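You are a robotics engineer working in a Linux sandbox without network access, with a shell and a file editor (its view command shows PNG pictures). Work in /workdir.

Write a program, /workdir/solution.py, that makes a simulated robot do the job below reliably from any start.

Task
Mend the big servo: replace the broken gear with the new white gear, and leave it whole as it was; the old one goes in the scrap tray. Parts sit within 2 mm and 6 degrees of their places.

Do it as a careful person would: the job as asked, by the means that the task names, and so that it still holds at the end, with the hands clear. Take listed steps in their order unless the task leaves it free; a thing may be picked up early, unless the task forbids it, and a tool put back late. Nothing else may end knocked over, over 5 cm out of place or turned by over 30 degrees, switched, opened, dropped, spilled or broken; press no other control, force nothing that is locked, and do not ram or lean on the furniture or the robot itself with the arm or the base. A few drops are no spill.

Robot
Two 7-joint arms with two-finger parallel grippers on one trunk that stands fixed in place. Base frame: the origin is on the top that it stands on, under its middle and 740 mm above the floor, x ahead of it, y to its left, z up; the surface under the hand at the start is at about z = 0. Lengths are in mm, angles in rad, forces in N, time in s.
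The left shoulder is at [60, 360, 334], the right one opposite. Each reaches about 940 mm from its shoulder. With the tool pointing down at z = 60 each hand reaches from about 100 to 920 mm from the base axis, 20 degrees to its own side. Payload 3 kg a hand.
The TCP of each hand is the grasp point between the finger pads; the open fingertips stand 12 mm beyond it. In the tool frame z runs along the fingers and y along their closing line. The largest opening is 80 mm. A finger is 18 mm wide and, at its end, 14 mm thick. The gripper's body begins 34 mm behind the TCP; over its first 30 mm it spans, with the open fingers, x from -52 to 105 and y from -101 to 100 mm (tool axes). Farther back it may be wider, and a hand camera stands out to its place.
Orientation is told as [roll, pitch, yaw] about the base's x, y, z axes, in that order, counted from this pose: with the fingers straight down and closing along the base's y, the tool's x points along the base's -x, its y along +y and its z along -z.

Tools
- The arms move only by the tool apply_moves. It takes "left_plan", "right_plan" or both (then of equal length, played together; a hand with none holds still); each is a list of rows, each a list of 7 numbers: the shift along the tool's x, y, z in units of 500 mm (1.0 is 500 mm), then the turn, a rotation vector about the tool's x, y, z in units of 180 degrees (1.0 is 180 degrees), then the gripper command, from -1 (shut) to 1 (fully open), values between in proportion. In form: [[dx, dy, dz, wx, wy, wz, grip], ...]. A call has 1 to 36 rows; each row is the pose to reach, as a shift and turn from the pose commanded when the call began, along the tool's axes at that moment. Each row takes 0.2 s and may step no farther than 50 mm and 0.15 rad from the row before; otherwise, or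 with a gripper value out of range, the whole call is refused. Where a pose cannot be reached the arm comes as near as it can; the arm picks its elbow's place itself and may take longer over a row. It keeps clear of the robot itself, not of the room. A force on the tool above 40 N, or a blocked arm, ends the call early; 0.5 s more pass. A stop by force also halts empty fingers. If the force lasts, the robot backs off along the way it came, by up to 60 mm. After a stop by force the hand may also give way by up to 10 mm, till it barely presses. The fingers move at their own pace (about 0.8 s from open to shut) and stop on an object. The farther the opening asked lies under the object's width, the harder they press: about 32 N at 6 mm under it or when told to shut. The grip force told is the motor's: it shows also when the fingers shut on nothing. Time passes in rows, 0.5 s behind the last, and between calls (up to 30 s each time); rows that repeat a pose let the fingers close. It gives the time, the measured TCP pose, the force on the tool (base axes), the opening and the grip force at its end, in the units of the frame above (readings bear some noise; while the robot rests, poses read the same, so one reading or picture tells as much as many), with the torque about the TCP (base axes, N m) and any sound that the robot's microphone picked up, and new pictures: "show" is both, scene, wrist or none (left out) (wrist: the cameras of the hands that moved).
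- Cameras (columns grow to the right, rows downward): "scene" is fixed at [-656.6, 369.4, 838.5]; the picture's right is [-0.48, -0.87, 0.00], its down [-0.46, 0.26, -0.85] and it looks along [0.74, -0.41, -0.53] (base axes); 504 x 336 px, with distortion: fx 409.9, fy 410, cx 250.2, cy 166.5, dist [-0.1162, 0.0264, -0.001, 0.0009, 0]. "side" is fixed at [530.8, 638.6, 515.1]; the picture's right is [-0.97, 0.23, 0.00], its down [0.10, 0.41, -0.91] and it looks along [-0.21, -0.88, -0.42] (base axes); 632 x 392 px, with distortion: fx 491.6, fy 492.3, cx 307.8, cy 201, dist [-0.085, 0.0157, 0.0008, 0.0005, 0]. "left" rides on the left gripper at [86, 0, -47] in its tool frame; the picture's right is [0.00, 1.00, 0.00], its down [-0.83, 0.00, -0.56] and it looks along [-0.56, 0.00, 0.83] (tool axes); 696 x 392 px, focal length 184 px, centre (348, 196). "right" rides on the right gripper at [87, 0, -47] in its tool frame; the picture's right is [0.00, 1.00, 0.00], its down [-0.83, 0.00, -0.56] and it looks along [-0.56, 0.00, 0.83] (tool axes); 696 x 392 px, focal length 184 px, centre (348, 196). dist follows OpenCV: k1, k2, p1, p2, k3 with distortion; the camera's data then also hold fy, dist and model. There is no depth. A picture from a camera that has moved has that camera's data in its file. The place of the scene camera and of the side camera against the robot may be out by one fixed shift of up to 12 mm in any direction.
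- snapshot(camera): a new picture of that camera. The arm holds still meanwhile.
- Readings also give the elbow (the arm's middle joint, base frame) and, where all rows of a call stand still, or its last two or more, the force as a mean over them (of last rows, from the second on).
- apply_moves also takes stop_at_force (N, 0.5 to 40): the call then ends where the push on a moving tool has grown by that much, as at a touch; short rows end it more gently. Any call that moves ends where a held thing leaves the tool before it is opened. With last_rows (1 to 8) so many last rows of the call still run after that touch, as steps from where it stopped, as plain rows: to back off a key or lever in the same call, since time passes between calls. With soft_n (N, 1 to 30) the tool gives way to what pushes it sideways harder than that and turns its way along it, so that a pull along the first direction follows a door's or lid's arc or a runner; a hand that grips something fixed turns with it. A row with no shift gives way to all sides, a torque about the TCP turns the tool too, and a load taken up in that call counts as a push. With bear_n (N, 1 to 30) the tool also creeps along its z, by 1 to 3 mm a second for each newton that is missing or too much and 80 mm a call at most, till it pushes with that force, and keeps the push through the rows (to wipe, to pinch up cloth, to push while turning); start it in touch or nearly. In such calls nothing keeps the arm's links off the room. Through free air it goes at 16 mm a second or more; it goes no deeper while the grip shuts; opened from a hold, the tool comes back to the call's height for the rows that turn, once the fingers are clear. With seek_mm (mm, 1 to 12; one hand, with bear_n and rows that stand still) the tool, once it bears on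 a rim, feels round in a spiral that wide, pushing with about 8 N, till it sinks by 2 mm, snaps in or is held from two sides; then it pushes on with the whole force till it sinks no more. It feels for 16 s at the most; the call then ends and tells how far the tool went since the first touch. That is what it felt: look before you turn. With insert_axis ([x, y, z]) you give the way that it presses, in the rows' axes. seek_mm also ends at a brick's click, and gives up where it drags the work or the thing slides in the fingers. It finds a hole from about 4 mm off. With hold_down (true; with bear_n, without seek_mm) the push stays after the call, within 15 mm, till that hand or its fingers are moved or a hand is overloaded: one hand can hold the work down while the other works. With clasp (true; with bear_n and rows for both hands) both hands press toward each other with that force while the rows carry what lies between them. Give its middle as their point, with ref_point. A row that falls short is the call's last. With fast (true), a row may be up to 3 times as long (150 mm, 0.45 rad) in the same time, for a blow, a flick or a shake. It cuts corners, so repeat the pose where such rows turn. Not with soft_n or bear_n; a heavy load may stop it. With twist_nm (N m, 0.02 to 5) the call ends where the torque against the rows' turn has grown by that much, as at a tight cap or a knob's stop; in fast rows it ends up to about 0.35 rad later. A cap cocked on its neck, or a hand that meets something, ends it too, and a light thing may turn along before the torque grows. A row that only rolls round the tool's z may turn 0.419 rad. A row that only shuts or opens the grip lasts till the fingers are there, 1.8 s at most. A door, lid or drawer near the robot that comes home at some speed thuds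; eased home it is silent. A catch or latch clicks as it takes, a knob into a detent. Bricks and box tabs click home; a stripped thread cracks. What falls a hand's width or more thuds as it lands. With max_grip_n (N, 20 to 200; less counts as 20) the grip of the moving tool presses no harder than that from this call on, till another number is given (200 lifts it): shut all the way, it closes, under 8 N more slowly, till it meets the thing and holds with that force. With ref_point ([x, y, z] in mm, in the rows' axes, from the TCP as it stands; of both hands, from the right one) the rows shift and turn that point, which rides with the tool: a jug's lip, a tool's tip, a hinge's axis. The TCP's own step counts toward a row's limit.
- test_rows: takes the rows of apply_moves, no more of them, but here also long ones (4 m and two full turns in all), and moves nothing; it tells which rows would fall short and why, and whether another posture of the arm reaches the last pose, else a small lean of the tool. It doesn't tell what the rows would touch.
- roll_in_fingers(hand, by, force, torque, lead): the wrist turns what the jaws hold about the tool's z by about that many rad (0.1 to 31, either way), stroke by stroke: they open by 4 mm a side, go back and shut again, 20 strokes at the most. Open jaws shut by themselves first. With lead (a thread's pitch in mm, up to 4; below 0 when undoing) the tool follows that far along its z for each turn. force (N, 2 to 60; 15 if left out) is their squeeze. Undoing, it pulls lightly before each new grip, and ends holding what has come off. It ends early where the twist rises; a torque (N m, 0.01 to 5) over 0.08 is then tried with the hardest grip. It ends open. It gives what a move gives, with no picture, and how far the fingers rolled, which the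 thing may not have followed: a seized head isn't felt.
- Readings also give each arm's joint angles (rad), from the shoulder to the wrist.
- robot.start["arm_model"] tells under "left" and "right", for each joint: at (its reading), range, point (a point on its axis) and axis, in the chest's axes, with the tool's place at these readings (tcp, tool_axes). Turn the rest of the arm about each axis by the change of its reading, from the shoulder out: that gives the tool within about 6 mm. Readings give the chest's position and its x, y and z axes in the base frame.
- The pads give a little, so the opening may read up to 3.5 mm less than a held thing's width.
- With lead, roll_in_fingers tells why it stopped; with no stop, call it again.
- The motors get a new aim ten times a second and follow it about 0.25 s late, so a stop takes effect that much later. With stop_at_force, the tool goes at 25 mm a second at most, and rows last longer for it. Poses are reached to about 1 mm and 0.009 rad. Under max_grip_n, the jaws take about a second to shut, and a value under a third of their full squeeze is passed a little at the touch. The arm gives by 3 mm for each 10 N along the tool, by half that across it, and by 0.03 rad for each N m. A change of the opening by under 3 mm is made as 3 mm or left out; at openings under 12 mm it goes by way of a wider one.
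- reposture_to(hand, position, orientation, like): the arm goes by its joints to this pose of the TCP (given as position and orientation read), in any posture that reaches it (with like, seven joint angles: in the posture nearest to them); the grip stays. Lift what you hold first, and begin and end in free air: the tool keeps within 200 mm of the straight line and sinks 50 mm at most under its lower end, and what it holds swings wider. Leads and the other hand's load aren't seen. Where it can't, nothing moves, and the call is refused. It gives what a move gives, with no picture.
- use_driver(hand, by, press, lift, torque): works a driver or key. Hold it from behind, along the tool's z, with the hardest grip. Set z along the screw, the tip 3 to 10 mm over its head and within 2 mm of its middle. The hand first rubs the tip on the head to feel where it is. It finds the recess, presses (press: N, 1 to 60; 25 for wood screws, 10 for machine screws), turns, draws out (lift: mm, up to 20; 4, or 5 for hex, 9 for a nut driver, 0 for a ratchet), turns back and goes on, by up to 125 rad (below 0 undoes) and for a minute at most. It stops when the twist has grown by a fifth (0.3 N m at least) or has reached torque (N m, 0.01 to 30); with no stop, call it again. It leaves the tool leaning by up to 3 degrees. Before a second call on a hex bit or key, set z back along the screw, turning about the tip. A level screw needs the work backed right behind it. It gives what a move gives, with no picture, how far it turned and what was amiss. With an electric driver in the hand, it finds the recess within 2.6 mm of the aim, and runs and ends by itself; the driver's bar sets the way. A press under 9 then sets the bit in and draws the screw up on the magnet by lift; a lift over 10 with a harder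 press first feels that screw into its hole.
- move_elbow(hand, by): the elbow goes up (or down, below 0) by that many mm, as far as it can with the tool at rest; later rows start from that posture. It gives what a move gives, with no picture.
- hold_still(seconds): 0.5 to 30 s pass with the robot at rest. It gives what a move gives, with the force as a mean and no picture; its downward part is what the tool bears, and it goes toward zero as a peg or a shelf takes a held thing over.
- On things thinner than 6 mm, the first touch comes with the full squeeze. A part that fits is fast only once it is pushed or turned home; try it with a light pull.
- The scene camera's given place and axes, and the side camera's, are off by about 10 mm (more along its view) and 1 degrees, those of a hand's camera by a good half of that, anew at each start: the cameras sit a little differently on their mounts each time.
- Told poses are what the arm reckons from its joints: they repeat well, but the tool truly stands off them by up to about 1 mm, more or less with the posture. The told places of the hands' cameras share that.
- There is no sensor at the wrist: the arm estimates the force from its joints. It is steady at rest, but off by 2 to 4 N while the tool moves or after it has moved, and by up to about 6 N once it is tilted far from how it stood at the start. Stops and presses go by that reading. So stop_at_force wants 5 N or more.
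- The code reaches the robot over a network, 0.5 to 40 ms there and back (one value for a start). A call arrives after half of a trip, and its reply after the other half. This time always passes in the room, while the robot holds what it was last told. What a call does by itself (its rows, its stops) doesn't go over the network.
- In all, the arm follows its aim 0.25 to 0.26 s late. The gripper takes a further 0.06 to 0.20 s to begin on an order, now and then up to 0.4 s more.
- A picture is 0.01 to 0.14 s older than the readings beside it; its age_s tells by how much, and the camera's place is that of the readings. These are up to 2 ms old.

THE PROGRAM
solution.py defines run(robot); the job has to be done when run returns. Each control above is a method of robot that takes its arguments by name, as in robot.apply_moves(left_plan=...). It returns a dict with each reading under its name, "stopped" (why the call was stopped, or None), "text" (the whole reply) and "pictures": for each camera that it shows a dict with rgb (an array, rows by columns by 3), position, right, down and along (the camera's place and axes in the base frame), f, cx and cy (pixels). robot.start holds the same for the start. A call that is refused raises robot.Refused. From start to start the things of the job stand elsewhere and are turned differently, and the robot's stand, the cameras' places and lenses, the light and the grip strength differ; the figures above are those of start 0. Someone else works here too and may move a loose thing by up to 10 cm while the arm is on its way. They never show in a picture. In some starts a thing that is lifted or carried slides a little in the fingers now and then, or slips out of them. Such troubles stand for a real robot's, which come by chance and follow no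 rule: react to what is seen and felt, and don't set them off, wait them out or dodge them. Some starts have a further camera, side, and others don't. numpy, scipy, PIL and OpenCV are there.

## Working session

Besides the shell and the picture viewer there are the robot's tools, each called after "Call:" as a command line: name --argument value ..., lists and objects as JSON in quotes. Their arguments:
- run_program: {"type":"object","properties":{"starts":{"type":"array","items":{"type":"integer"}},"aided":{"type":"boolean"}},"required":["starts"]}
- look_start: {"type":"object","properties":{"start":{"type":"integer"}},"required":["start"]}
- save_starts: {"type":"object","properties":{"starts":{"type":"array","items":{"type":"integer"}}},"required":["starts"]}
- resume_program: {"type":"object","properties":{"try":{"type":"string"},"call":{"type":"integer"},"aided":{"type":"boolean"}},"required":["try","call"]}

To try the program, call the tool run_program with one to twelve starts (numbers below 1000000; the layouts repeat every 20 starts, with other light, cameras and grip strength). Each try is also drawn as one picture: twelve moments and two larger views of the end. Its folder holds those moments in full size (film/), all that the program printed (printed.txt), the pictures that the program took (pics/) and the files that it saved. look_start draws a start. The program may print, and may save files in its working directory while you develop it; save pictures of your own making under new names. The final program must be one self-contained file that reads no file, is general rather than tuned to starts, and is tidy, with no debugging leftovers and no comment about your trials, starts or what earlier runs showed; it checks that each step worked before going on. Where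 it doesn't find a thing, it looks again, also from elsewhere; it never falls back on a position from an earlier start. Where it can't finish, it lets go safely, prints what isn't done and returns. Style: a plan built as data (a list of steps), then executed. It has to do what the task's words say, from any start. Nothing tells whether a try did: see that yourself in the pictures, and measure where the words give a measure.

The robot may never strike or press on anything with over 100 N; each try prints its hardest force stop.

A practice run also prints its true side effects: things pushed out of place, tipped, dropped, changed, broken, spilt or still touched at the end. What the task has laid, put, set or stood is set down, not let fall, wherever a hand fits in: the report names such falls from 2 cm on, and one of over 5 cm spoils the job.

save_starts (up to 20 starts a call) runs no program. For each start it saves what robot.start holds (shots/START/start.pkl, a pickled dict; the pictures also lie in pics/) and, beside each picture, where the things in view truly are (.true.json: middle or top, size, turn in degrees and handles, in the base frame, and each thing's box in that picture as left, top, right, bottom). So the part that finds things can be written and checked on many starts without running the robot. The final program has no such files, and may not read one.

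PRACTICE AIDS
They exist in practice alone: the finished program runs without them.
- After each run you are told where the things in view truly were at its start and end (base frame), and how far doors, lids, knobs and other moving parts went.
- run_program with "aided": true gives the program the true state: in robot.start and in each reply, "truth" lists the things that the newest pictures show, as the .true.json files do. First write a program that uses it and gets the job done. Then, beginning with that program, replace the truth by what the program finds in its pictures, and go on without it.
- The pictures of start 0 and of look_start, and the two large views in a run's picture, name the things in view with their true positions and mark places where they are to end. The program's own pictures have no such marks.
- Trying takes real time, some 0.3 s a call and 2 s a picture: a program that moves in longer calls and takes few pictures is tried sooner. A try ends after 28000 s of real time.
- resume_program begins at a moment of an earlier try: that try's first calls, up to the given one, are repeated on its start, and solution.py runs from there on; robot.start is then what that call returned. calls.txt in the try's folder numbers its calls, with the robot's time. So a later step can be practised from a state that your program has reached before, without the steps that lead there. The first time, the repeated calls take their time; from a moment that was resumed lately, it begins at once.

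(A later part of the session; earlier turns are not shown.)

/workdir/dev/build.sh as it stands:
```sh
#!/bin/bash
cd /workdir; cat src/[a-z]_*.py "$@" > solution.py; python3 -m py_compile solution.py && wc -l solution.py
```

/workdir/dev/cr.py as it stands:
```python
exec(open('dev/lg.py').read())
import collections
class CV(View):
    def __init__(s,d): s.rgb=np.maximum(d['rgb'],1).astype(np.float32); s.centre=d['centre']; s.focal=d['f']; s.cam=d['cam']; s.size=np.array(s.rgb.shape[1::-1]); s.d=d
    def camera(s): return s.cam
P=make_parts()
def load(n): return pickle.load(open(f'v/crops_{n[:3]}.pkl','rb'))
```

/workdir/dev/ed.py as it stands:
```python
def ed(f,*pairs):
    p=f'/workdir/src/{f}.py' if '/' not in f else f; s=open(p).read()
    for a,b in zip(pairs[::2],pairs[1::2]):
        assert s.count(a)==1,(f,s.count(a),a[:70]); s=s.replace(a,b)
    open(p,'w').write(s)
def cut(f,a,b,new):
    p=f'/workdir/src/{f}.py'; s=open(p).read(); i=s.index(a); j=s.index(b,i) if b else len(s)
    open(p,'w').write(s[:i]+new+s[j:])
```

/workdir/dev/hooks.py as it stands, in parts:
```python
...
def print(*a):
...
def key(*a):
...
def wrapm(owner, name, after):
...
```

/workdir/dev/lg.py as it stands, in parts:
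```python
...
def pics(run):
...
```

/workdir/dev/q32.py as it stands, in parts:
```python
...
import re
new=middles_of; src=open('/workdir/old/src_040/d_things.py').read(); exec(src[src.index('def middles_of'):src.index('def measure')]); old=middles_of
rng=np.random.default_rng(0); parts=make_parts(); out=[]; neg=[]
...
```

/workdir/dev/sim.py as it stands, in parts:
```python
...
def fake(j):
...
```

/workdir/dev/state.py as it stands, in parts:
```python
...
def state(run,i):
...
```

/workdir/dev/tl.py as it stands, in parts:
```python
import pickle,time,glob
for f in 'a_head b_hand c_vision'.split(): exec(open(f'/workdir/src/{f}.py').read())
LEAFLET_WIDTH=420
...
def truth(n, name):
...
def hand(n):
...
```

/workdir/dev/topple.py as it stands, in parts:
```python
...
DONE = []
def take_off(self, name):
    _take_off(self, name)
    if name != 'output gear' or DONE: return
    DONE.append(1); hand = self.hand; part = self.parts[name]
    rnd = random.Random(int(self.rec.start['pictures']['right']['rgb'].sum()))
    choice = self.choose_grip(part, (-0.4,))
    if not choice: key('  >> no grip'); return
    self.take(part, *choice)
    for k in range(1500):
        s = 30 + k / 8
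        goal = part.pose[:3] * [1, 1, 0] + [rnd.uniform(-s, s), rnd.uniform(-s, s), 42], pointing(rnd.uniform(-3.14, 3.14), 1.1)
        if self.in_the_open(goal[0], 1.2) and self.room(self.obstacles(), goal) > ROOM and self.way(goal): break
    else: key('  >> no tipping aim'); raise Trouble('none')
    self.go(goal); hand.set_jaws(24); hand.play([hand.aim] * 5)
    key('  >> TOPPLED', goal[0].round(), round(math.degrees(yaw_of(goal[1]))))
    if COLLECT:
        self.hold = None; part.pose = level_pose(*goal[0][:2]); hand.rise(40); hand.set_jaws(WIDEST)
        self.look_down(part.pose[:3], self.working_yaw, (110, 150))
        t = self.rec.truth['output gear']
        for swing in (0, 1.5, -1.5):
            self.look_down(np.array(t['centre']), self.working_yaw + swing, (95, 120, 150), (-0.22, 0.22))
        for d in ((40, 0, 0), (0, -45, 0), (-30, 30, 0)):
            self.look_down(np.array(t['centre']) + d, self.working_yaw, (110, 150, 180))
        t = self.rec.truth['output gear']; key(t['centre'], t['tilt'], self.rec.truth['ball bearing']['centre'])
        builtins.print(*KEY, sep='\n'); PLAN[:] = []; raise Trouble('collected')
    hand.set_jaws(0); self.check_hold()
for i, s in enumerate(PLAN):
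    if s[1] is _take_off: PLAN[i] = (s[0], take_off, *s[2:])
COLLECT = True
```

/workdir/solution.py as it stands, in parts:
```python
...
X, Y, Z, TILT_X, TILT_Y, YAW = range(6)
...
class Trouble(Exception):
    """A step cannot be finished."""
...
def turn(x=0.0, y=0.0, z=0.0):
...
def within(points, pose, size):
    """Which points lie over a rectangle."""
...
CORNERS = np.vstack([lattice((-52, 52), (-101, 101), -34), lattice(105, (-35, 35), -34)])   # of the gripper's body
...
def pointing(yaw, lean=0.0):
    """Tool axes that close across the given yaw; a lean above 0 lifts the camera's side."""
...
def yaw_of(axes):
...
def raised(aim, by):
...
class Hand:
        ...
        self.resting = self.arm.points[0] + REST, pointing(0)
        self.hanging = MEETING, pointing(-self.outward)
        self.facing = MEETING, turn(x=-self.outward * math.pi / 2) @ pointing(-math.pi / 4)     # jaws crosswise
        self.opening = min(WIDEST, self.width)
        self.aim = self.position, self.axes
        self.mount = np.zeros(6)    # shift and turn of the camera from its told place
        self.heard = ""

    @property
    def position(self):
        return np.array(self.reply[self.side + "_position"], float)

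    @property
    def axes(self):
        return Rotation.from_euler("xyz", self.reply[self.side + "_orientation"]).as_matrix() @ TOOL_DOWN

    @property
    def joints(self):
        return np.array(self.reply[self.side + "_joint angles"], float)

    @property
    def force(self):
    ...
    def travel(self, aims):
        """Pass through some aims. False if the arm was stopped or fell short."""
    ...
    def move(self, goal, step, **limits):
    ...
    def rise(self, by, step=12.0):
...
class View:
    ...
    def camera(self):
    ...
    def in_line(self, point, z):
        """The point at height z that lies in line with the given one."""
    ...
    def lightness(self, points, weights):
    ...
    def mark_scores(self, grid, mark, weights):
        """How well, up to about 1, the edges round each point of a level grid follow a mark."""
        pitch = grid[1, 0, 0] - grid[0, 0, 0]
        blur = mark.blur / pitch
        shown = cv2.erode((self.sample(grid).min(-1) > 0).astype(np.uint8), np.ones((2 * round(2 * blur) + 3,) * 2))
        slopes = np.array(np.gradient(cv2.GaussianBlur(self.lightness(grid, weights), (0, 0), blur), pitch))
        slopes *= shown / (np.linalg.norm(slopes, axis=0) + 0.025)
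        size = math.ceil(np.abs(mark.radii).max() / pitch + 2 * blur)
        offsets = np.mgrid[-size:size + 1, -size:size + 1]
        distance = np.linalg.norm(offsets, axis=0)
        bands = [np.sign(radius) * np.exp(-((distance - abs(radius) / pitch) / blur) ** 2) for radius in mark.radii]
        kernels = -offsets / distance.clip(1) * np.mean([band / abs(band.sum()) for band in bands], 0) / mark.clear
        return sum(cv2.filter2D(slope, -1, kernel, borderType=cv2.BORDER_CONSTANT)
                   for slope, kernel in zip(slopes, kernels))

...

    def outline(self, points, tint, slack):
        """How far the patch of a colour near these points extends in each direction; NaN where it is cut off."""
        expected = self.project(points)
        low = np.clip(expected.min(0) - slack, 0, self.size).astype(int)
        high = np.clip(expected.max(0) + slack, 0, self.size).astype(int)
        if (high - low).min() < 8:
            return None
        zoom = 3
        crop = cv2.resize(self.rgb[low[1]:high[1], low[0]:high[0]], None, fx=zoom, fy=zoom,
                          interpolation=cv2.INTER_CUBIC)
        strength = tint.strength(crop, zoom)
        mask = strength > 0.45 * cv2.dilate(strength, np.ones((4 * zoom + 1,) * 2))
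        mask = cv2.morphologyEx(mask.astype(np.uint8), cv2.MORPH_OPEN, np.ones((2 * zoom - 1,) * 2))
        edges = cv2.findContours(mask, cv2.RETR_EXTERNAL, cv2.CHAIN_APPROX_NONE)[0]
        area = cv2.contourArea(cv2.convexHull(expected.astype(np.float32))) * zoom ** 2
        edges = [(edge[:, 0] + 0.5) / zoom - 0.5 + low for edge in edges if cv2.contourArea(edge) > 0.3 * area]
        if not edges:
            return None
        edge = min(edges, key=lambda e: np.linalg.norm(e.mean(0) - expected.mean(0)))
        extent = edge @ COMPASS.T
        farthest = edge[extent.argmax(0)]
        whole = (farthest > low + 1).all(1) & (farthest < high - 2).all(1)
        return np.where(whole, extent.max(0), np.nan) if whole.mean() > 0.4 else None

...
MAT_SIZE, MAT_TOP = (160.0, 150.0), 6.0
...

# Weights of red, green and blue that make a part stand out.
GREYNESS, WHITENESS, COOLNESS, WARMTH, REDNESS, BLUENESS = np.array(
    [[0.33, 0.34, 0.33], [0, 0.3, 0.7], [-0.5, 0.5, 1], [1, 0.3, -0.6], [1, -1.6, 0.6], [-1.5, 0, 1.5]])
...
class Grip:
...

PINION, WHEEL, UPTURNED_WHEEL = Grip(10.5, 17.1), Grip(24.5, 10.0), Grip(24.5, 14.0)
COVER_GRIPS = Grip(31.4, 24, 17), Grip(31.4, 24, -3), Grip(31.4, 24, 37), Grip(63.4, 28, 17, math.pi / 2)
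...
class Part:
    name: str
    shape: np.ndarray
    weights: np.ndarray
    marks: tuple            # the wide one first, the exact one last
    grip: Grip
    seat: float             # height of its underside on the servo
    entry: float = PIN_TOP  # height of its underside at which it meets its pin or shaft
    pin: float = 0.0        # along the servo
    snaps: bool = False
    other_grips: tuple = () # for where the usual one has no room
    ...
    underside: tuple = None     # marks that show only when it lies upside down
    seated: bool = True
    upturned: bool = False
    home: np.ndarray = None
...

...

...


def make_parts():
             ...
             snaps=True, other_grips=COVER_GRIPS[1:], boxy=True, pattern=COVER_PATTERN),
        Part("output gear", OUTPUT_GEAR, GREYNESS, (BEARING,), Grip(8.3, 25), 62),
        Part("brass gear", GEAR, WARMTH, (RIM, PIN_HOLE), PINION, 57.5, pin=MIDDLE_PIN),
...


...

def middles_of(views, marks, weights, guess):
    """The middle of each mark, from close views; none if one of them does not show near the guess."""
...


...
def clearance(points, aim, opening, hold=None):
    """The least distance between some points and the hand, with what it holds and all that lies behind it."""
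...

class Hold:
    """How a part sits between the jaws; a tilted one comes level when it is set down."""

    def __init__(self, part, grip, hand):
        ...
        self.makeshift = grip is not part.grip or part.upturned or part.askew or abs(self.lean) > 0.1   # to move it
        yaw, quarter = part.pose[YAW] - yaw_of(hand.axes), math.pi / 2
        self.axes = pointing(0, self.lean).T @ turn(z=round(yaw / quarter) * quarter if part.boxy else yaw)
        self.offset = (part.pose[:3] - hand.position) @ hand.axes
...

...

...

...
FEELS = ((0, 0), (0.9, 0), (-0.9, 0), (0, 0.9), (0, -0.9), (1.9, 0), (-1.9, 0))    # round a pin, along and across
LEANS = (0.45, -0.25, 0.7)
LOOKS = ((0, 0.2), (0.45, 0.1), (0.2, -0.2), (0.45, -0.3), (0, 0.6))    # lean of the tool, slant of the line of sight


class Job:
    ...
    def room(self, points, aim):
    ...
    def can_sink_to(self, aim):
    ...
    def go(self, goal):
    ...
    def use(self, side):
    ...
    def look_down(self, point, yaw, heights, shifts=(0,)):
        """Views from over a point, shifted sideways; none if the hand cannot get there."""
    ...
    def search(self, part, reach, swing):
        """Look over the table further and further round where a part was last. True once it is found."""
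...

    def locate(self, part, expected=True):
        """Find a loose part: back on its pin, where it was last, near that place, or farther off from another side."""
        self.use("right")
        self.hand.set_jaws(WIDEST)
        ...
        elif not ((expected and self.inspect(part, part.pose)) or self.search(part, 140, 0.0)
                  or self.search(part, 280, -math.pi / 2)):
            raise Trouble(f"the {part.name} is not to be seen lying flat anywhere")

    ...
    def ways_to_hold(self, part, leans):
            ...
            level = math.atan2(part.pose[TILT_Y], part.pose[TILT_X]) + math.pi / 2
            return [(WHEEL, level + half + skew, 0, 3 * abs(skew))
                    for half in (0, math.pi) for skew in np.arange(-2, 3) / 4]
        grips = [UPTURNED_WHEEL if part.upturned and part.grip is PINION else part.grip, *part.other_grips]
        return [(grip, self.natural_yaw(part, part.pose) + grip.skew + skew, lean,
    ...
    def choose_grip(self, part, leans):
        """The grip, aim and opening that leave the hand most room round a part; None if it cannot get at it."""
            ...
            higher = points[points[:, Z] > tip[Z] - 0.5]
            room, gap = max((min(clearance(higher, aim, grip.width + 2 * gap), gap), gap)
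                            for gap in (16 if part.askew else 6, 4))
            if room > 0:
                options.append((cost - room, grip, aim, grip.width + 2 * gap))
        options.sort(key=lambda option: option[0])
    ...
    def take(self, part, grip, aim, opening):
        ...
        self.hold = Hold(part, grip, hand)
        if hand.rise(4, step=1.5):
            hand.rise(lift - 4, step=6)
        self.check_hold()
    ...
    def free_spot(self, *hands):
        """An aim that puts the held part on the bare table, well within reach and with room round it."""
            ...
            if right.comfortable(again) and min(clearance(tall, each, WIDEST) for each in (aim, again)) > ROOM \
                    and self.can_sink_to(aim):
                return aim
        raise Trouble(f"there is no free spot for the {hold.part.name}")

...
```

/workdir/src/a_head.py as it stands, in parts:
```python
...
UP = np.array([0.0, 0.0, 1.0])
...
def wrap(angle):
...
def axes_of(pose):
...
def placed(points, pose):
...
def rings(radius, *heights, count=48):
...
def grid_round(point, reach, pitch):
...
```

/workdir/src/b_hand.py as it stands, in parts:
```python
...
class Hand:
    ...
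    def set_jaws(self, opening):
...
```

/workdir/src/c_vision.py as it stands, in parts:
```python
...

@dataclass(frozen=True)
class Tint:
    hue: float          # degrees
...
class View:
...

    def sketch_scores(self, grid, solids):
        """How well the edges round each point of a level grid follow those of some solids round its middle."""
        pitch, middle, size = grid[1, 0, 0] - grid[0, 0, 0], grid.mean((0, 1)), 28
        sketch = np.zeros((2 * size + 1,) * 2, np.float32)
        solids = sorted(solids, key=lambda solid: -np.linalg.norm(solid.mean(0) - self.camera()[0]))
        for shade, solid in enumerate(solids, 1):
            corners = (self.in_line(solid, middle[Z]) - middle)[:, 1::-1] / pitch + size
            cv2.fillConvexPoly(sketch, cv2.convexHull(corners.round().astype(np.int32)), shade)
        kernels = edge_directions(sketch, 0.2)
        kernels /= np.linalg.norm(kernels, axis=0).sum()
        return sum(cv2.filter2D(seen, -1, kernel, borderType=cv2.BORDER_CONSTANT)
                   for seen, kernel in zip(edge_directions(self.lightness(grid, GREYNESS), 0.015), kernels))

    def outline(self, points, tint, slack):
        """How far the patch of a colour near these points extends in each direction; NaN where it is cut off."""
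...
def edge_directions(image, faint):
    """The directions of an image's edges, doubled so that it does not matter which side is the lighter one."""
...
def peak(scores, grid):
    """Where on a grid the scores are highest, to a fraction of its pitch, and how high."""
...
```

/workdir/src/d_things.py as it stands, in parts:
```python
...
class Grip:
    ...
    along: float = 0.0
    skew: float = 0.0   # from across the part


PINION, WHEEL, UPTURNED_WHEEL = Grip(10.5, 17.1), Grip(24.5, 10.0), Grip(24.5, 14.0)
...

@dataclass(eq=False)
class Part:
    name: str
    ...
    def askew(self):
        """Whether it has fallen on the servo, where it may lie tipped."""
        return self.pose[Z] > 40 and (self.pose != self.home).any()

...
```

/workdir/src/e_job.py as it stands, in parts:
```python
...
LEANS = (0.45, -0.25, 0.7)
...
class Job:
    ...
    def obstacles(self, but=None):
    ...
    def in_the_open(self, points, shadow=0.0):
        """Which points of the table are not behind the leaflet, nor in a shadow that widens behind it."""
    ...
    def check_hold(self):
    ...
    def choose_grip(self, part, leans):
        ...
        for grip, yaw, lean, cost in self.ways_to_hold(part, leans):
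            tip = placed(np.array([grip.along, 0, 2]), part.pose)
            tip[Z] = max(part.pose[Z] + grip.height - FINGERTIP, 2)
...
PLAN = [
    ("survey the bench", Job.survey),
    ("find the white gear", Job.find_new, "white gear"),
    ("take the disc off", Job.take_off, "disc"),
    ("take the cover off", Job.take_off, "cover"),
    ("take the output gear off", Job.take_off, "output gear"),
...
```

View /tmp/a.png

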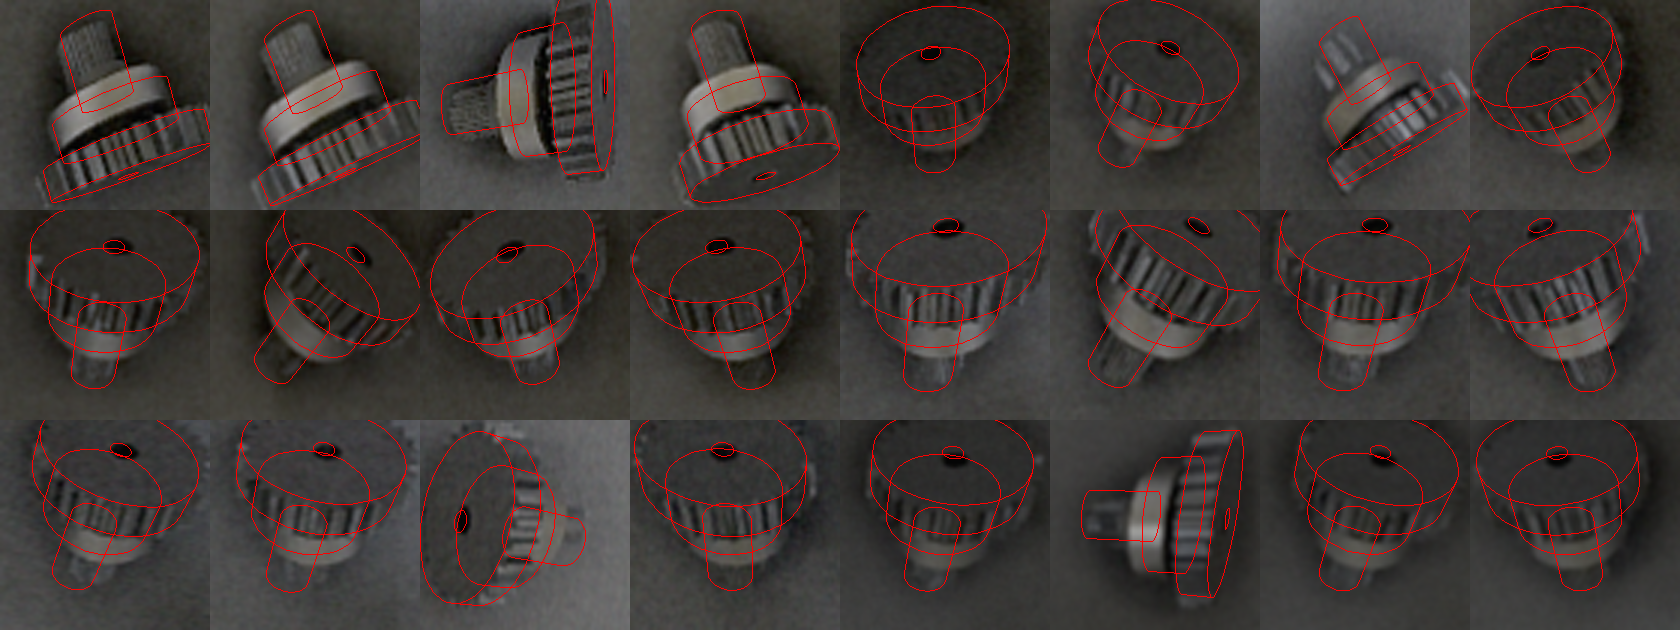

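```bash
cd /workdir; cat > dev/q45.py <<'E'
exec(open('/workdir/dev/state.py').read())
import os; cv2.setNumThreads(1)
RIMP=rings(12.7,0,5,count=28)
TEETH=[RIMP[[i,i+1,i+28,i+29]] for i in range(0,28,2)]
BASE=[rings(1.6,-0.2),rings(12.5,0),rings(12.5,0,5),rings(9,7,13),rings(4,13,24)]
def lying(p,h):
    pose=np.r_[0,0,0,-2.04*math.sin(h),2.04*math.cos(h),0]; pose[:3]=p-placed(8*UP,pose); return pose
def best(views,middle,reach,hs,SOL,tree=None):
    grid=grid_round(middle,round((reach+24)/.8)*.8,0.8)
    m=(np.abs(grid-middle).max(-1)<reach)
    if tree: m&=tree.query(grid[...,:2])[0]>14
    r=[]
    for h in hs:
        pose=lying(middle,h); A=axes_of(pose); so=[s@A.T+pose[:3] for s in SOL]
        r.append((*peak(np.mean([v.sketch_scores(grid,so) for v in views],0)*m,grid)[::-1],h))
    return sorted(r,key=lambda t:-t[0])
for s in eval(sys.argv[1]):
    run=f'052_start{s}'; V=[v for v in pics(run)][-10:]; t=[v.truth['output gear'] for v in V if 'output gear' in v.truth][-1]; c=np.array([*t['centre'][:2],9.8])
    j=state(run,V[-1].i); tree=cKDTree(j.obstacles(but=j.parts['output gear'])[:,:2]); hs=np.radians(np.arange(0,360,10))
    for name,SOL in (('base',BASE),('teeth',BASE+TEETH)):
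        r=best(V[1:5],c,12,hs,SOL); sc,p,h=r[0]; alt=[x for x in r if abs(wrap(x[2]-h))>0.6][0]
        out=[]
        for views in ([V[0]],[V[8]],V[1:3]):
            r=[best(views,m,18,hs[::2],SOL,tree)[0] for m in grid_round(c+[9,-7,0],70,35).reshape(-1,3)]
            f=max((x for x in r if np.linalg.norm(x[1]-c)>25),key=lambda x:x[0])
            out.append('%.2f/%.2f'%(max([0]+[x[0] for x in r if np.linalg.norm(x[1]-c)<12]),f[0]))
        print(s,name,'%.2f'%sc,(placed(12*UP,lying(p,h))-t['centre']).round(1)[:2],round(math.degrees(h)),'alt %.2f %d'%(alt[0],math.degrees(alt[2])),out,'false 4v %.2f'%best(V[1:5],f[1],12,hs,SOL,tree)[0][0],f[1].round(),flush=True)
E
export OMP_NUM_THREADS=1 OPENBLAS_NUM_THREADS=1; time (python3 dev/q45.py 360,363,365 > /tmp/o1 & python3 dev/q45.py 369,377,378 > /tmp/o2; wait); cat /tmp/o1 /tmp/o2
```

```text
360 base 0.42 [-0.9  0.4] 290 alt 0.33 160 ['0.36/0.32', '0.43/0.26', '0.40/0.26'] false 4v 0.21 [301. -78.  10.]
360 teeth 0.40 [0.  0.5] 290 alt 0.29 170 ['0.38/0.24', '0.39/0.25', '0.36/0.20'] false 4v 0.16 [302. -77.  10.]
363 base 0.38 [-0.2  2.1] 160 alt 0.31 200 ['0.37/0.25', '0.42/0.30', '0.36/0.31'] false 4v 0.17 [ 504. -138.   10.]
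363 teeth 0.36 [-0.   2.3] 160 alt 0.26 200 ['0.32/0.18', '0.41/0.19', '0.33/0.24'] false 4v 0.13 [ 503. -139.   10.]
365 base 0.37 [1.  1.6] 140 alt 0.31 180 ['0.35/0.33', '0.33/0.32', '0.39/0.29'] false 4v 0.22 [383. 127.  10.]
365 teeth 0.36 [0.9 1.5] 140 alt 0.28 180 ['0.32/0.31', '0.29/0.22', '0.37/0.18'] false 4v 0.14 [387. 129.  10.]
369 base 0.39 [ 1.  -0.8] 100 alt 0.27 220 ['0.34/0.34', '0.35/0.34', '0.37/0.27'] false 4v 0.21 [250.  10.  10.]
369 teeth 0.39 [ 2.  -0.5] 100 alt 0.25 210 ['0.30/0.29', '0.30/0.25', '0.34/0.22'] false 4v 0.15 [250.  10.  10.]
377 base 0.35 [ 1.8 -0.8] 80 alt 0.26 119 ['0.33/0.39', '0.37/0.27', '0.33/0.34'] false 4v 0.27 [251. -16.  10.]
377 teeth 0.34 [ 1.8 -0.7] 80 alt 0.24 119 ['0.32/0.30', '0.32/0.21', '0.33/0.27'] false 4v 0.22 [251. -15.  10.]
378 base 0.37 [ 1.  -0.4] 90 alt 0.29 140 ['0.35/0.35', '0.29/0.42', '0.38/0.29'] false 4v 0.16 [252.  54.  10.]
378 teeth 0.34 [1.7 0.1] 90 alt 0.26 200 ['0.32/0.26', '0.30/0.26', '0.33/0.21'] false 4v 0.10 [253.  57.  10.]
real	1m28.859s
user	2m29.826s
sys	0m0.528s
```

```bash
cd /workdir; sed -n '1,/^for s in/p' dev/q45.py | head -n -1 > dev/q46.py; cat >> dev/q46.py <<'E'
for s in eval(sys.argv[1]):
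    run=f'052_start{s}'; V=[v for v in pics(run)][-10:]; t=[v.truth['output gear'] for v in V if 'output gear' in v.truth][-1]; c=np.array([*t['centre'][:2],9.8])
    hs=np.radians(np.arange(0,360,20)); out=[]
    for views in (V[1:5],V[3:7],[V[0],*V[7:]]):
        t0=time.time(); r=[best(views,m,18,hs,BASE+TEETH)[0] for m in grid_round(c+[14,-12,0],70,35).reshape(-1,3)]
        f=max((x for x in r if np.linalg.norm(x[1]-c)>25),key=lambda x:x[0])
        out.append('%.2f/%.2f %s'%(max([0]+[x[0] for x in r if np.linalg.norm(x[1]-c)<12]),f[0],f[1][:2].round()))
    print(s,out,'%.1f s'%(time.time()-t0),flush=True)
E
export OMP_NUM_THREADS=1 OPENBLAS_NUM_THREADS=1; (python3 dev/q46.py 360,363,365 > /tmp/o1 & python3 dev/q46.py 369,377,378 > /tmp/o2; wait); cat /tmp/o1 /tmp/o2
```

```text
360 ['0.34/0.28 [272.  -6.]', '0.33/0.16 [276.  -3.]', '0.33/0.20 [274.  -6.]'] 9.6 s
363 ['0.28/0.17 [ 434. -249.]', '0.25/0.17 [ 444. -248.]', '0.28/0.17 [ 497. -113.]'] 10.3 s
365 ['0.30/0.25 [356. 127.]', '0.28/0.24 [357. 127.]', '0.25/0.26 [357. 128.]'] 7.8 s
369 ['0.33/0.19 [204.  21.]', '0.33/0.19 [217.  48.]', '0.23/0.17 [227.  50.]'] 10.7 s
377 ['0.32/0.24 [219.  47.]', '0.30/0.18 [218.  47.]', '0.33/0.21 [205.  26.]'] 9.9 s
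378 ['0.28/0.17 [249. 143.]', '0.30/0.17 [248. 143.]', '0.27/0.13 [418.  81.]'] 8.0 s
```

```bash
cd /workdir; cat > /tmp/p.py <<'E'
exec(open('dev/ed.py').read())
cut('c_vision','    def sketch_scores','    def outline(','''    def sketch_scores(self, grid, solids):
        """How well the edges round each point of a level grid follow those of some solids round its middle."""
        pitch, middle, size = grid[1, 0, 0] - grid[0, 0, 0], grid.mean((0, 1)), 40
        sketch = np.zeros((2 * size + 1,) * 2, np.float32)
        solids = sorted(solids, key=lambda solid: -np.linalg.norm(solid.mean(0) - self.camera()[0]))
        for shade, solid in enumerate(solids, 1):
            corners = (self.in_line(solid, middle[Z]) - middle)[:, 1::-1] / pitch + size
            cv2.fillConvexPoly(sketch, cv2.convexHull(corners.round().astype(np.int32)), shade)
        kernels = edge_directions(sketch, 0.2)
        kernels /= np.linalg.norm(kernels, axis=0).sum()
        return sum(cv2.filter2D(seen, -1, kernel, borderType=cv2.BORDER_CONSTANT)
                   for seen, kernel in zip(edge_directions(self.lightness(grid, GREYNESS), 0.015), kernels))

''')
ed('c_vision','def sketch_scores(self, grid, solids):','def sketch_scores(self, grid, solids, weights):','self.lightness(grid, GREYNESS)','self.lightness(grid, weights)')
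ed('d_things','''
# Weights of red, green and blue''','''
# A toppled output gear rests on its rim and the tip of its shaft; swung up by RIGHTING, it falls on its foot.
TOPPLED_TILT, TOPPLED_HEIGHT, RIGHTING = 2.04, 13.5, 1.1
OUTPUT_SOLIDS = (rings(1.6, -0.2), rings(12.5, 0), rings(12.5, 0, 5), rings(9, 7, 13), rings(4, 13, 24),
                 *(rings(12.7, 0, 5, count=28)[[i, i + 1, i + 28, i + 29]] for i in range(0, 28, 2)))

# Weights of red, green and blue''',
'''PINION, WHEEL, UPTURNED_WHEEL = Grip(10.5, 17.1), Grip(24.5, 10.0), Grip(24.5, 14.0)''',
'''PINION, WHEEL, UPTURNED_WHEEL, EDGEWISE = Grip(10.5, 17.1), Grip(24.5, 10.0), Grip(24.5, 14.0), Grip(24.5, 3.0)''',
'''    seated: bool = True
''','''    solids: tuple = ()          # what shows of it when it has toppled
    seated: bool = True
''',
'''    @property
    def askew(self):''','''    @property
    def toppled(self):
        return math.hypot(*self.pose[[TILT_X, TILT_Y]]) > math.pi / 2

    @property
    def askew(self):''',
'''Grip(8.3, 25), 62),''','''Grip(8.3, 25), 62, solids=OUTPUT_SOLIDS),''',
'''def middles_of(views''','''def likeliest_toppled(views, part, middle):
    """The pose close to a point that looks most like a part on its side, and its score."""
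    grid, inner, fits = grid_round(middle, 44, 0.8), np.s_[33:-33, 33:-33], []
    for tilt in rings(TOPPLED_TILT, 0, count=30):
        solids = [placed(solid, np.r_[middle, tilt]) for solid in part.solids]
        scores = np.mean([view.sketch_scores(grid, solids, part.weights) for view in views], 0)
        point, score = peak(scores[inner], grid[inner])
        fits.append((score, np.r_[point, tilt]))
    return max(fits, key=lambda fit: fit[0])


def middles_of(views''',
'''        yaw, quarter = part.pose[YAW] - yaw_of(hand.axes), math.pi / 2
''','''        if part.toppled:
            self.lean += righting(part, hand.axes)
            self.height = max(22, 6 - (CORNERS @ pointing(0, self.lean)[Z]).min())
        yaw, quarter = part.pose[YAW] - yaw_of(hand.axes), math.pi / 2
''',
'''class Hold:
''','''def righting(part, axes):
    """The change of a tool's lean that swings a toppled part up."""
    return math.copysign(RIGHTING, axes[:2, X] @ axes_of(part.pose)[:2, Z])


def half_righted(part, aim):
    """The aim that lifts a toppled part's shaft till it is level, so that nothing slides off it."""
    return aim[0] + 3 * UP, aim[1] @ turn(y=0.45 * righting(part, aim[1]))


class Hold:
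''')
ed('e_job','''    def locate(self, part, expected=True):
        """Find a loose part: back on its pin, where it was last, near that place, or farther off from another side."""
''','''    def toppled_fits(self, part, point, reach):
        """Scores and poses of a part on its side round a point, the best first."""
        point = np.r_[point[:2], TOPPLED_HEIGHT + MAT_TOP * within(point, self.mat, MAT_SIZE)]
        views = [view for swing in (0, 1.5)
                 for view in self.look_down(point, self.working_yaw + swing, (95, 120, 150), (-0.22, 0.22))]
        middles = grid_round(point, reach, 35).reshape(-1, 3) if views else []
        return sorted((likeliest_toppled(views, part, middle) for middle in middles), key=lambda fit: -fit[0])

    def find_toppled(self, part):
        """Look whether a part lies on its side near where it was last. True if so; its pose is then known."""
        for _, guess in self.toppled_fits(part, part.pose[:3], 70)[:3]:
            for score, pose in self.toppled_fits(part, guess[:3], 0):
                if score > 0.27:
                    part.pose = pose
                    return True
        return False

    def locate(self, part, expected=True):
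        """Find a loose part: back on its pin, where it was last, near that place, or farther off from another side."""
''',
'''                  or self.search(part, 280, -math.pi / 2)):
            raise Trouble(f"the {part.name} is not to be seen lying flat anywhere")''',
'''                  or (part.solids and self.find_toppled(part)) or self.search(part, 280, -math.pi / 2)):
            raise Trouble(f"the {part.name} is not to be found")''',
'''            return [(WHEEL, level + half + skew, 0, 3 * abs(skew))
                    for half in (0, math.pi) for skew in np.arange(-2, 3) / 4]
''','''            if part.toppled:
                return [(EDGEWISE, level + half + skew, lean, 3 * abs(skew) + cost)
                        for half, lean, cost in TOPPLED_GRIPS for skew in (0, 0.25, -0.25)]
            return [(WHEEL, level + half + skew, 0, 3 * abs(skew))
                    for half in (0, math.pi) for skew in np.arange(-2, 3) / 4]
''',
'''LEANS = (0.45, -0.25, 0.7)
''','''LEANS = (0.45, -0.25, 0.7)
TOPPLED_GRIPS = ((0, -0.25, 0), (math.pi, 0.7, 0), (0, 0, 2), (math.pi, 0.45, 3))    # turn, lean, how unwelcome
''',
'''            room, gap = max((min(clearance(higher, aim, grip.width + 2 * gap), gap), gap)
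                            for gap in (16 if part.askew else 6, 4))
            if room > 0:
''','''            room, gap = max((min(clearance(higher, aim, grip.width + 2 * gap), gap), gap)
                            for gap in (16 if part.askew else 6, 4))
            if room > 0 and not (part.toppled and clearance(higher, half_righted(part, aim), grip.width) < 2):
''',
'''        if hand.rise(4, step=1.5):
''','''        if hand.move(half_righted(part, hand.aim) if part.toppled else raised(hand.aim, 4), 1.5):
''',
'''                    and self.can_sink_to(aim):
                return aim
''','''                    and self.room(points, aim) > 2 and self.can_sink_to(aim):
                return aim
''')
E
python3 /tmp/p.py; dev/build.sh; awk 'length>120' solution.py; cat > dev/q47.py <<'E'
exec(open('/workdir/dev/sim.py').read())
for s in eval(sys.argv[1]):
    run=f'052_start{s}'; V=[v for v in pics(run)][-10:]; t=[v.truth['output gear'] for v in V if 'output gear' in v.truth][-1]; c=np.array([*t['centre'][:2],13.5])
    j=state(run,V[-1].i); fake(j); p=j.parts['output gear']; t0=time.time()
    sc,pose=likeliest_toppled(V[1:5],p,c); sc,pose=likeliest_toppled(V[1:5],p,pose[:3]); p.pose=pose; p.seated=False
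    print(s,'%.2f'%sc,(placed(12*UP,pose)-t['centre']).round(1),axes_of(pose)[:,2].round(2),'%.1f s'%(time.time()-t0))
    for side in ('right','left'):
        j.use(side); ch=j.choose_grip(p,(0,))
        if ch: break
    if not ch: print('   no grip'); continue
    j.go(ch[1]); j.hand.opening=0; j.hold=Hold(p,ch[0],j.hand); shaft=axes_of(pose)[:,2]@j.hand.axes; wheel=(placed(2.5*UP,pose)-j.hand.position)@j.hand.axes
    hr=half_righted(p,j.hand.aim); j.hand.travel([hr,raised(hr,31)])
    try: aim=j.free_spot(j.hands['right'])
    except Trouble: print('   no spot'); continue
    print('  ',side,'lean %.2f -> %.2f'%(math.asin(ch[1][1][Z,X]),j.hold.lean),'wheel',wheel.round(1),'tilts',[round(math.degrees(math.acos((a@shaft)[2]))) for a in (ch[1][1],hr[1],aim[1])],aim[0].round())
E
python3 dev/q47.py 360,363,365,369,377,378
```

```text
1437 solution.py
360 0.39 [0.2 0.2 0.1] [ 0.36 -0.81 -0.45] 1.6 s
   no grip
363 0.37 [-0.2  2.5  0.1] [-0.85  0.28 -0.45] 1.6 s
   right lean 0.70 -> -0.40 wheel [-0.9  0.   7. ] tilts [117, 89, 54] [ 381. -199.   22.]
365 0.36 [0.9 1.8 0.1] [-0.66  0.6  -0.45] 1.6 s
   no grip
369 0.37 [ 0.9 -0.4  0.1] [-0.19  0.87 -0.45] 1.6 s
   no grip
377 0.33 [ 1.9 -0.7  0.1] [ 0.19  0.87 -0.45] 1.3 s
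   no grip
378 0.31 [1.7 0.4 0.1] [ 0.    0.89 -0.45] 1.6 s
   no grip
```

```bash
cd /workdir; cat > /tmp/p.py <<'E'
exec(open('dev/ed.py').read())
ed('d_things','''    skew: float = 0.0   # from across the part
''','''    skew: float = 0.0   # from across the part
    up: float = 2.0     # along the part's axis
''',
'''PINION, WHEEL, UPTURNED_WHEEL, EDGEWISE = Grip(10.5, 17.1), Grip(24.5, 10.0), Grip(24.5, 14.0), Grip(24.5, 3.0)''',
'''PINION, WHEEL, UPTURNED_WHEEL = Grip(10.5, 17.1), Grip(24.5, 10.0), Grip(24.5, 14.0)
SWINGING, EDGEWISE, LENGTHWISE = Grip(24.5, 3.0), Grip(24.5, 3.0), Grip(24.0, 1.0, skew=math.pi / 2, up=9.7)''',
'''@dataclass(frozen=True)
class Grip:''','''@dataclass(eq=False)
class Grip:''',
'''        """Whether it has fallen on the servo, where it may lie tipped."""
        return self.pose[Z] > 40 and (self.pose != self.home).any()''',
'''        """Whether it has toppled, or fallen on the servo where it may lie tipped."""
        return self.toppled or (self.pose[Z] > 40 and (self.pose != self.home).any())''',
'''        if part.toppled:
            self.lean +=''','''        if grip is SWINGING:
            self.lean +=''')
ed('e_job','''                return [(EDGEWISE, level + half + skew, lean, 3 * abs(skew) + cost)
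                        for half, lean, cost in TOPPLED_GRIPS for skew in (0, 0.25, -0.25)]
''','''                return [(grip, level + half + grip.skew + skew, lean, 3 * abs(skew) + cost)
                        for grip, half, lean, cost in TOPPLED_GRIPS for skew in (0, 0.25, -0.25)]
''',
'''TOPPLED_GRIPS = ((0, -0.25, 0), (math.pi, 0.7, 0), (0, 0, 2), (math.pi, 0.45, 3))    # turn, lean, how unwelcome
''','''# Grips on a toppled part, each with the tool's turn, its lean and how unwelcome it is; the later ones only move it.
TOPPLED_GRIPS = [(SWINGING, 0, -0.25, 0), (SWINGING, math.pi, 0.7, 0), (SWINGING, 0, 0, 2),
                 *((grip, half, lean, cost + 10 * abs(lean)) for grip, cost in ((LENGTHWISE, 30), (EDGEWISE, 60))
                   for half in (0, math.pi) for lean in (0, *LEANS))]
''',
'''placed(np.array([grip.along, 0, 2]), part.pose)''','''placed(np.array([grip.along, 0, grip.up]), part.pose)''',
'''not (part.toppled and clearance''','''not (grip is SWINGING and clearance''',
'''half_righted(part, hand.aim) if part.toppled else''','''half_righted(part, hand.aim) if grip is SWINGING else''')
ed('/workdir/dev/topple.py','''        if self.in_the_open(goal[0], 1.2) and''','''        if np.linalg.norm(goal[0][:2] - self.servo[:2]) > FAR and self.in_the_open(goal[0], 1.2) and''',
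'''    hand.set_jaws(0); self.check_hold()
''','''    VAR.append(VARS[round(self.tray[X]) % len(VARS)] if VARS else None); key('  >> variant', VAR)
    hand.set_jaws(0); self.check_hold()
VAR = []
_ways = Job.ways_to_hold
def ways_to_hold(self, part, leans):
    ways = _ways(self, part, leans)
    if part.toppled and VAR and VAR[0]: ways = [w for w in ways if w[0] is globals()[VAR[0]]]
    return ways
Job.ways_to_hold = ways_to_hold
def both(j): return [(j.rec.truth[k]['centre'], j.rec.truth[k]['tilt']) for k in ('output gear', 'ball bearing')]
def gname(g): return next((k for k in ('SWINGING', 'EDGEWISE', 'LENGTHWISE') if globals()[k] is g), None)
def took(r, j, p, g, *a):
    if gname(g): VAR[:] = []; key('  >> took', gname(g), j.hand.side, 'lean %.2f' % j.hold.lean, 'w', j.hand.width, both(j))
wrapm(Job, 'take', took)
wrapm(Job, 'find_toppled', lambda r, j, p: key('  >> toppled', r, placed(12 * UP, p.pose).round(), both(j)))
_locate = Job.locate
def locate(self, part, expected=True):
    _locate(self, part, expected)
    if DONE and part.name == 'output gear' and not part.toppled and SHORT:
        key('  >> upright', both(self)); builtins.print(*KEY, sep='\\n'); PLAN[:] = []; raise Trouble('righted')
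Job.locate = locate
''','COLLECT = True','COLLECT, SHORT, FAR, VARS = False, True, 170, ("EDGEWISE", "LENGTHWISE")')
E
python3 /tmp/p.py; dev/build.sh dev/hooks.py dev/topple.py; python3 - <<'E'
import json
for s in range(20):
    t=json.load(open(f'/workdir/shots/{s}/pics/000_scene.true.json')); t=t if isinstance(t,list) else t['things']
    print(s,[round(x['centre'][0])%2 for x in t if x['name']=='scrap tray' and 'centre' in x],end='; ')
E
```

```text
1596 solution.py
0 []; 1 [1]; 2 []; 3 []; 4 [1]; 5 []; 6 []; 7 []; 8 [0]; 9 []; 10 [0]; 11 []; 12 []; 13 []; 14 [0]; 15 [1]; 16 [1]; 17 [0]; 18 []; 19 []; 
```

Call:
run_program --starts '[363,383,372,373,375,366]' --aided true

```text
start 363: the program ran to its end; ended at 407 s after 412 calls; force stops 0; side effects: none; picture: runs/053_start363/film.png
truly, at the start (base frame, mm): white gear middle [257.0, 193.0, 11.0], turned -97.0 degrees; gear cover middle [253.0, 50.0, 63.0], turned -90.0 degrees; servo disc middle [253.0, 33.0, 84.0], turned -90.0 degrees; scrap tray top [229.0, -176.0, 4.0], turned -102.0 degrees; servo leaflet middle [535.0, 104.0, 133.0], turned -81.0 degrees; number three rib middle [454.0, 476.0, 18.0], turned -180.0 degrees; number six rib middle [487.0, 483.0, 18.0], turned -180.0 degrees; number eight rib middle [421.0, 487.0, 18.0], turned -180.0 degrees; number one rib middle [388.0, 472.0, 18.0], turned -180.0 degrees; number five rib middle [355.0, 481.0, 18.0], turned -180.0 degrees; number nine rib middle [322.0, 490.0, 18.0], turned -180.0 degrees
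truly, at the end (base frame, mm): black gear middle [253.0, 52.0, 53.0], turned -91.0 degrees; white gear middle [257.0, 193.0, 11.0], turned -97.0 degrees; brass gear middle [253.0, 52.0, 63.0], turned -91.0 degrees; output gear middle [389.0, -194.0, 8.0], turned 55.0 degrees; gear cover middle [480.0, -207.0, 15.0], turned -90.0 degrees; servo disc middle [340.0, -80.0, 5.0], turned -90.0 degrees; broken gear middle [253.0, 33.0, 58.0], turned -90.0 degrees; scrap tray top [229.0, -176.0, 4.0], turned -102.0 degrees
[160]   >> TOPPLED [ 317. -147.   42.] -54
[160]   >> variant ['EDGEWISE']
[242]   >> toppled True [ 314. -139.    8.] [([313.0, -139.0, 8.0], 117), ([313.0, -138.0, 9.0], 123)]
[259]   >> took EDGEWISE right lean 0.00 w 24.4 [([314.0, -140.0, 43.0], 117), ([318.0, -145.0, 3.0], 180)]
[280]   >> upright [([389.0, -194.0, 8.0], 117), ([318.0, -145.0, 3.0], 180)]
calls 284 cpu 41 setbacks 1 | [280] Stopped: righted. Not done:

start 383: the program ran to its end; ended at 750 s after 763 calls; force stops 0; side effects: none; picture: runs/053_start383/film.png
truly, at the start (base frame, mm): white gear middle [258.0, 193.0, 11.0], turned -97.0 degrees; gear cover middle [253.0, 50.0, 63.0], turned -90.0 degrees; servo disc middle [253.0, 33.0, 84.0], turned -90.0 degrees; scrap tray top [229.0, -176.0, 4.0], turned -102.0 degrees; servo leaflet middle [535.0, 104.0, 133.0], turned -81.0 degrees; number three rib middle [454.0, 476.0, 18.0], turned 180.0 degrees; number six rib middle [487.0, 483.0, 18.0], turned -180.0 degrees; number one rib middle [388.0, 471.0, 18.0], turned 180.0 degrees; number eight rib middle [421.0, 487.0, 18.0], turned -180.0 degrees; scrap tray middle [229.0, -176.0, 10.0], turned -102.0 degrees; number five rib middle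 [355.0, 480.0, 18.0], turned -180.0 degrees
truly, at the end (base frame, mm): black gear middle [253.0, 52.0, 53.0], turned -90.0 degrees; white gear middle [258.0, 193.0, 11.0], turned -97.0 degrees; brass gear middle [253.0, 52.0, 63.0], turned -90.0 degrees; output gear middle [495.0, -324.0, 12.0], turned -66.0 degrees; ball bearing middle [495.0, -324.0, 8.0], turned -55.0 degrees; gear cover middle [366.0, -195.0, 15.0], turned -138.0 degrees; servo disc middle [340.0, -100.0, 5.0], turned -90.0 degrees; broken gear middle [253.0, 33.0, 58.0], turned -90.0 degrees; scrap tray top [229.0, -176.0, 4.0], turned -102.0 degrees
[151]   >> TOPPLED [ 327. -151.   42.] -54
[151]   >> variant ['LENGTHWISE']
[234]   >> toppled True [ 326. -144.    8.] [([326.0, -143.0, 8.0], 117), ([325.0, -141.0, 9.0], 124)]
[248]   >> took LENGTHWISE right lean -0.00 w 26.3 [([327.0, -144.0, 43.0], 116), ([328.0, -146.0, 41.0], 130)]
[339]   >> toppled True [ 364. -180.    8.] [([364.0, -180.0, 8.0], 117), ([363.0, -181.0, 9.0], 117)]
[428]   >> toppled True [ 363. -155.    8.] [([362.0, -155.0, 8.0], 118), ([361.0, -154.0, 9.0], 123)]
[446]   >> took SWINGING right lean -0.40 w 24.4 [([363.0, -159.0, 44.0], 92), ([364.0, -161.0, 43.0], 92)]
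[496]   >> upright [([495.0, -324.0, 12.0], 0), ([495.0, -324.0, 8.0], 0)]
calls 498 cpu 104 setbacks 3 | [496] Stopped: righted. Not done:

start 372: the program ran to its end; ended at 217 s after 227 calls; force stops 0; side effects: none; picture: runs/053_start372/film.png
truly, at the start (base frame, mm): white gear middle [304.0, 239.0, 15.0], turned -84.0 degrees; gear cover middle [253.0, 50.0, 63.0], turned -90.0 degrees; servo disc middle [253.0, 33.0, 84.0], turned -90.0 degrees; scrap tray top [337.0, -43.0, 4.0], turned -151.0 degrees; servo leaflet middle [537.0, 100.0, 133.0], turned -95.0 degrees; number six rib middle [487.0, 483.0, 18.0], turned -180.0 degrees; number three rib middle [454.0, 476.0, 18.0], turned 180.0 degrees; number eight rib middle [421.0, 487.0, 18.0], turned -180.0 degrees; number one rib middle [388.0, 471.0, 18.0], turned 180.0 degrees; number five rib middle [355.0, 480.0, 18.0], turned -180.0 degrees; number nine rib middle [322.0, 489.0, 18.0], turned -180.0 degrees; scrap tray middle [337.0, -43.0, 10.0], turned -151.0 degrees; number two rib middle [289.0, 474.0, 18.0], turned -180.0 degrees
truly, at the end (base frame, mm): black gear middle [253.0, 52.0, 53.0], turned -90.0 degrees; white gear middle [304.0, 239.0, 15.0], turned -84.0 degrees; brass gear middle [253.0, 52.0, 63.0], turned -90.0 degrees; output gear middle [380.0, -220.0, 12.0], turned -86.0 degrees; ball bearing middle [380.0, -220.0, 8.0], turned -86.0 degrees; gear cover middle [140.0, 120.0, 15.0], turned -61.0 degrees; servo disc middle [440.0, -260.0, 5.0], turned -90.0 degrees; broken gear middle [253.0, 33.0, 58.0], turned -90.0 degrees; scrap tray top [337.0, -43.0, 4.0], turned -151.0 degrees
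[171]   >> upright [([380.0, -220.0, 12.0], 0), ([380.0, -220.0, 8.0], 0)]
calls 175 cpu 9 setbacks 1 | [171] Stopped: righted. Not done:

start 373: the program ran to its end; ended at 357 s after 375 calls; force stops 0; side effects: none; picture: runs/053_start373/film.png
truly, at the start (base frame, mm): white gear middle [233.0, 222.0, 15.0], turned -77.0 degrees; gear cover middle [253.0, 50.0, 63.0], turned -90.0 degrees; servo disc middle [253.0, 33.0, 84.0], turned -90.0 degrees; scrap tray top [188.0, -119.0, 4.0], turned -80.0 degrees; servo leaflet middle [534.0, 105.0, 133.0], turned -105.0 degrees; number six rib middle [487.0, 483.0, 18.0], turned -180.0 degrees; number three rib middle [454.0, 476.0, 18.0], turned -180.0 degrees; number eight rib middle [421.0, 487.0, 18.0], turned -180.0 degrees; number one rib middle [388.0, 472.0, 18.0], turned -180.0 degrees; number five rib middle [355.0, 481.0, 18.0], turned -180.0 degrees; number nine rib middle [322.0, 490.0, 18.0], turned -180.0 degrees; scrap tray middle [188.0, -119.0, 10.0], turned -80.0 degrees
truly, at the end (base frame, mm): white gear middle [233.0, 222.0, 15.0], turned -77.0 degrees; brass gear middle [253.0, 52.0, 63.0], turned -90.0 degrees; output gear middle [471.0, -305.0, 8.0], turned -126.0 degrees; ball bearing middle [467.0, -352.0, 3.0], turned 129.0 degrees; gear cover middle [138.0, 119.0, 15.0], turned -61.0 degrees; servo disc middle [441.0, -240.0, 5.0], turned -89.0 degrees; broken gear middle [253.0, 33.0, 58.0], turned -89.0 degrees; scrap tray top [188.0, -119.0, 4.0], turned -80.0 degrees
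[163]   >> TOPPLED [ 468. -351.   42.] 123
[163]   >> variant ['EDGEWISE']
[217]   >> toppled True [ 472. -359.    8.] [([471.0, -360.0, 8.0], 117), ([472.0, -362.0, 9.0], 123)]
[235]   >> took EDGEWISE right lean -0.00 w 24.3 [([471.0, -360.0, 43.0], 117), ([467.0, -352.0, 3.0], 180)]
[263]   >> upright [([471.0, -305.0, 8.0], 117), ([467.0, -352.0, 3.0], 180)]
calls 265 cpu 31 setbacks 1 | [263] Stopped: righted. Not done:

start 375: the program ran to its end; ended at 1286 s after 1270 calls; force stops 0; side effects: none; picture: runs/053_start375/film.png
truly, at the start (base frame, mm): white gear middle [243.0, 225.0, 15.0], turned -57.0 degrees; gear cover middle [253.0, 50.0, 63.0], turned -90.0 degrees; servo disc middle [253.0, 33.0, 84.0], turned -90.0 degrees; scrap tray top [241.0, -187.0, 4.0], turned -91.0 degrees; servo leaflet middle [517.0, -39.0, 133.0], turned -101.0 degrees; number three rib middle [454.0, 476.0, 18.0], turned 180.0 degrees; number six rib middle [487.0, 483.0, 18.0], turned -180.0 degrees; number one rib middle [388.0, 471.0, 18.0], turned 180.0 degrees; number eight rib middle [421.0, 487.0, 18.0], turned -180.0 degrees; number five rib middle [355.0, 480.0, 18.0], turned -180.0 degrees
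truly, at the end (base frame, mm): white gear middle [221.0, 230.0, 15.0], turned -100.0 degrees; brass gear middle [253.0, 52.0, 63.0], turned -91.0 degrees; output gear middle [179.0, 181.0, 10.0], turned 89.0 degrees; gear cover middle [139.0, 120.0, 15.0], turned -61.0 degrees; servo disc middle [300.0, -80.0, 5.0], turned -90.0 degrees; broken gear middle [253.0, 33.0, 58.0], turned -90.0 degrees; scrap tray top [241.0, -187.0, 4.0], turned -91.0 degrees
calls 739 cpu 173 setbacks 6 | [732]    MOVED white gear [221.0, 236.0, 17.0] -> [221.0, 230.0, 15.0] tilt 24 tcp [234.0, 234.7, 60.4] _run_module_as_main/_run_code/run/run/recover/rise/move/play

start 366: the program ran to its end; ended at 1612 s after 1539 calls; force stops 1, the hardest at 40 N; side effects: none; picture: runs/053_start366/film.png
truly, at the start (base frame, mm): white gear middle [257.0, 199.0, 11.0], turned -99.0 degrees; gear cover middle [253.0, 50.0, 63.0], turned -90.0 degrees; servo disc middle [253.0, 33.0, 84.0], turned -90.0 degrees; scrap tray top [273.0, -93.0, 4.0], turned -106.0 degrees; servo leaflet middle [518.0, -78.0, 133.0], turned -71.0 degrees; number six rib middle [487.0, 483.0, 18.0], turned -180.0 degrees; number three rib middle [454.0, 476.0, 18.0], turned 180.0 degrees; number eight rib middle [421.0, 487.0, 18.0], turned -180.0 degrees; number one rib middle [388.0, 471.0, 18.0], turned 180.0 degrees; number five rib middle [355.0, 480.0, 18.0], turned -180.0 degrees; scrap tray middle [273.0, -93.0, 10.0], turned -106.0 degrees; number nine rib middle [322.0, 489.0, 18.0], turned -180.0 degrees; number two rib middle [289.0, 474.0, 18.0], turned -180.0 degrees
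truly, at the end (base frame, mm): white gear middle [257.0, 199.0, 11.0], turned -99.0 degrees; brass gear middle [253.0, 52.0, 63.0], turned -86.0 degrees; output gear middle [300.0, -173.0, 12.0], turned -111.0 degrees; gear cover middle [119.0, 161.0, 15.0], turned -90.0 degrees; servo disc middle [360.0, -160.0, 5.0], turned -147.0 degrees; broken gear middle [253.0, 33.0, 58.0], turned -89.0 degrees; scrap tray top [273.0, -93.0, 4.0], turned -106.0 degrees
calls 1016 cpu 238 setbacks 7 | 7] Stopped: too many setbacks. Not done: take the output gear off; take the brass gear off; put the broken gear in the tray; put the white gear on; put the brass gear back; put the output gear back; put the cover back; put the disc back; see that the broken gear is still in the tray; clear the hands
```

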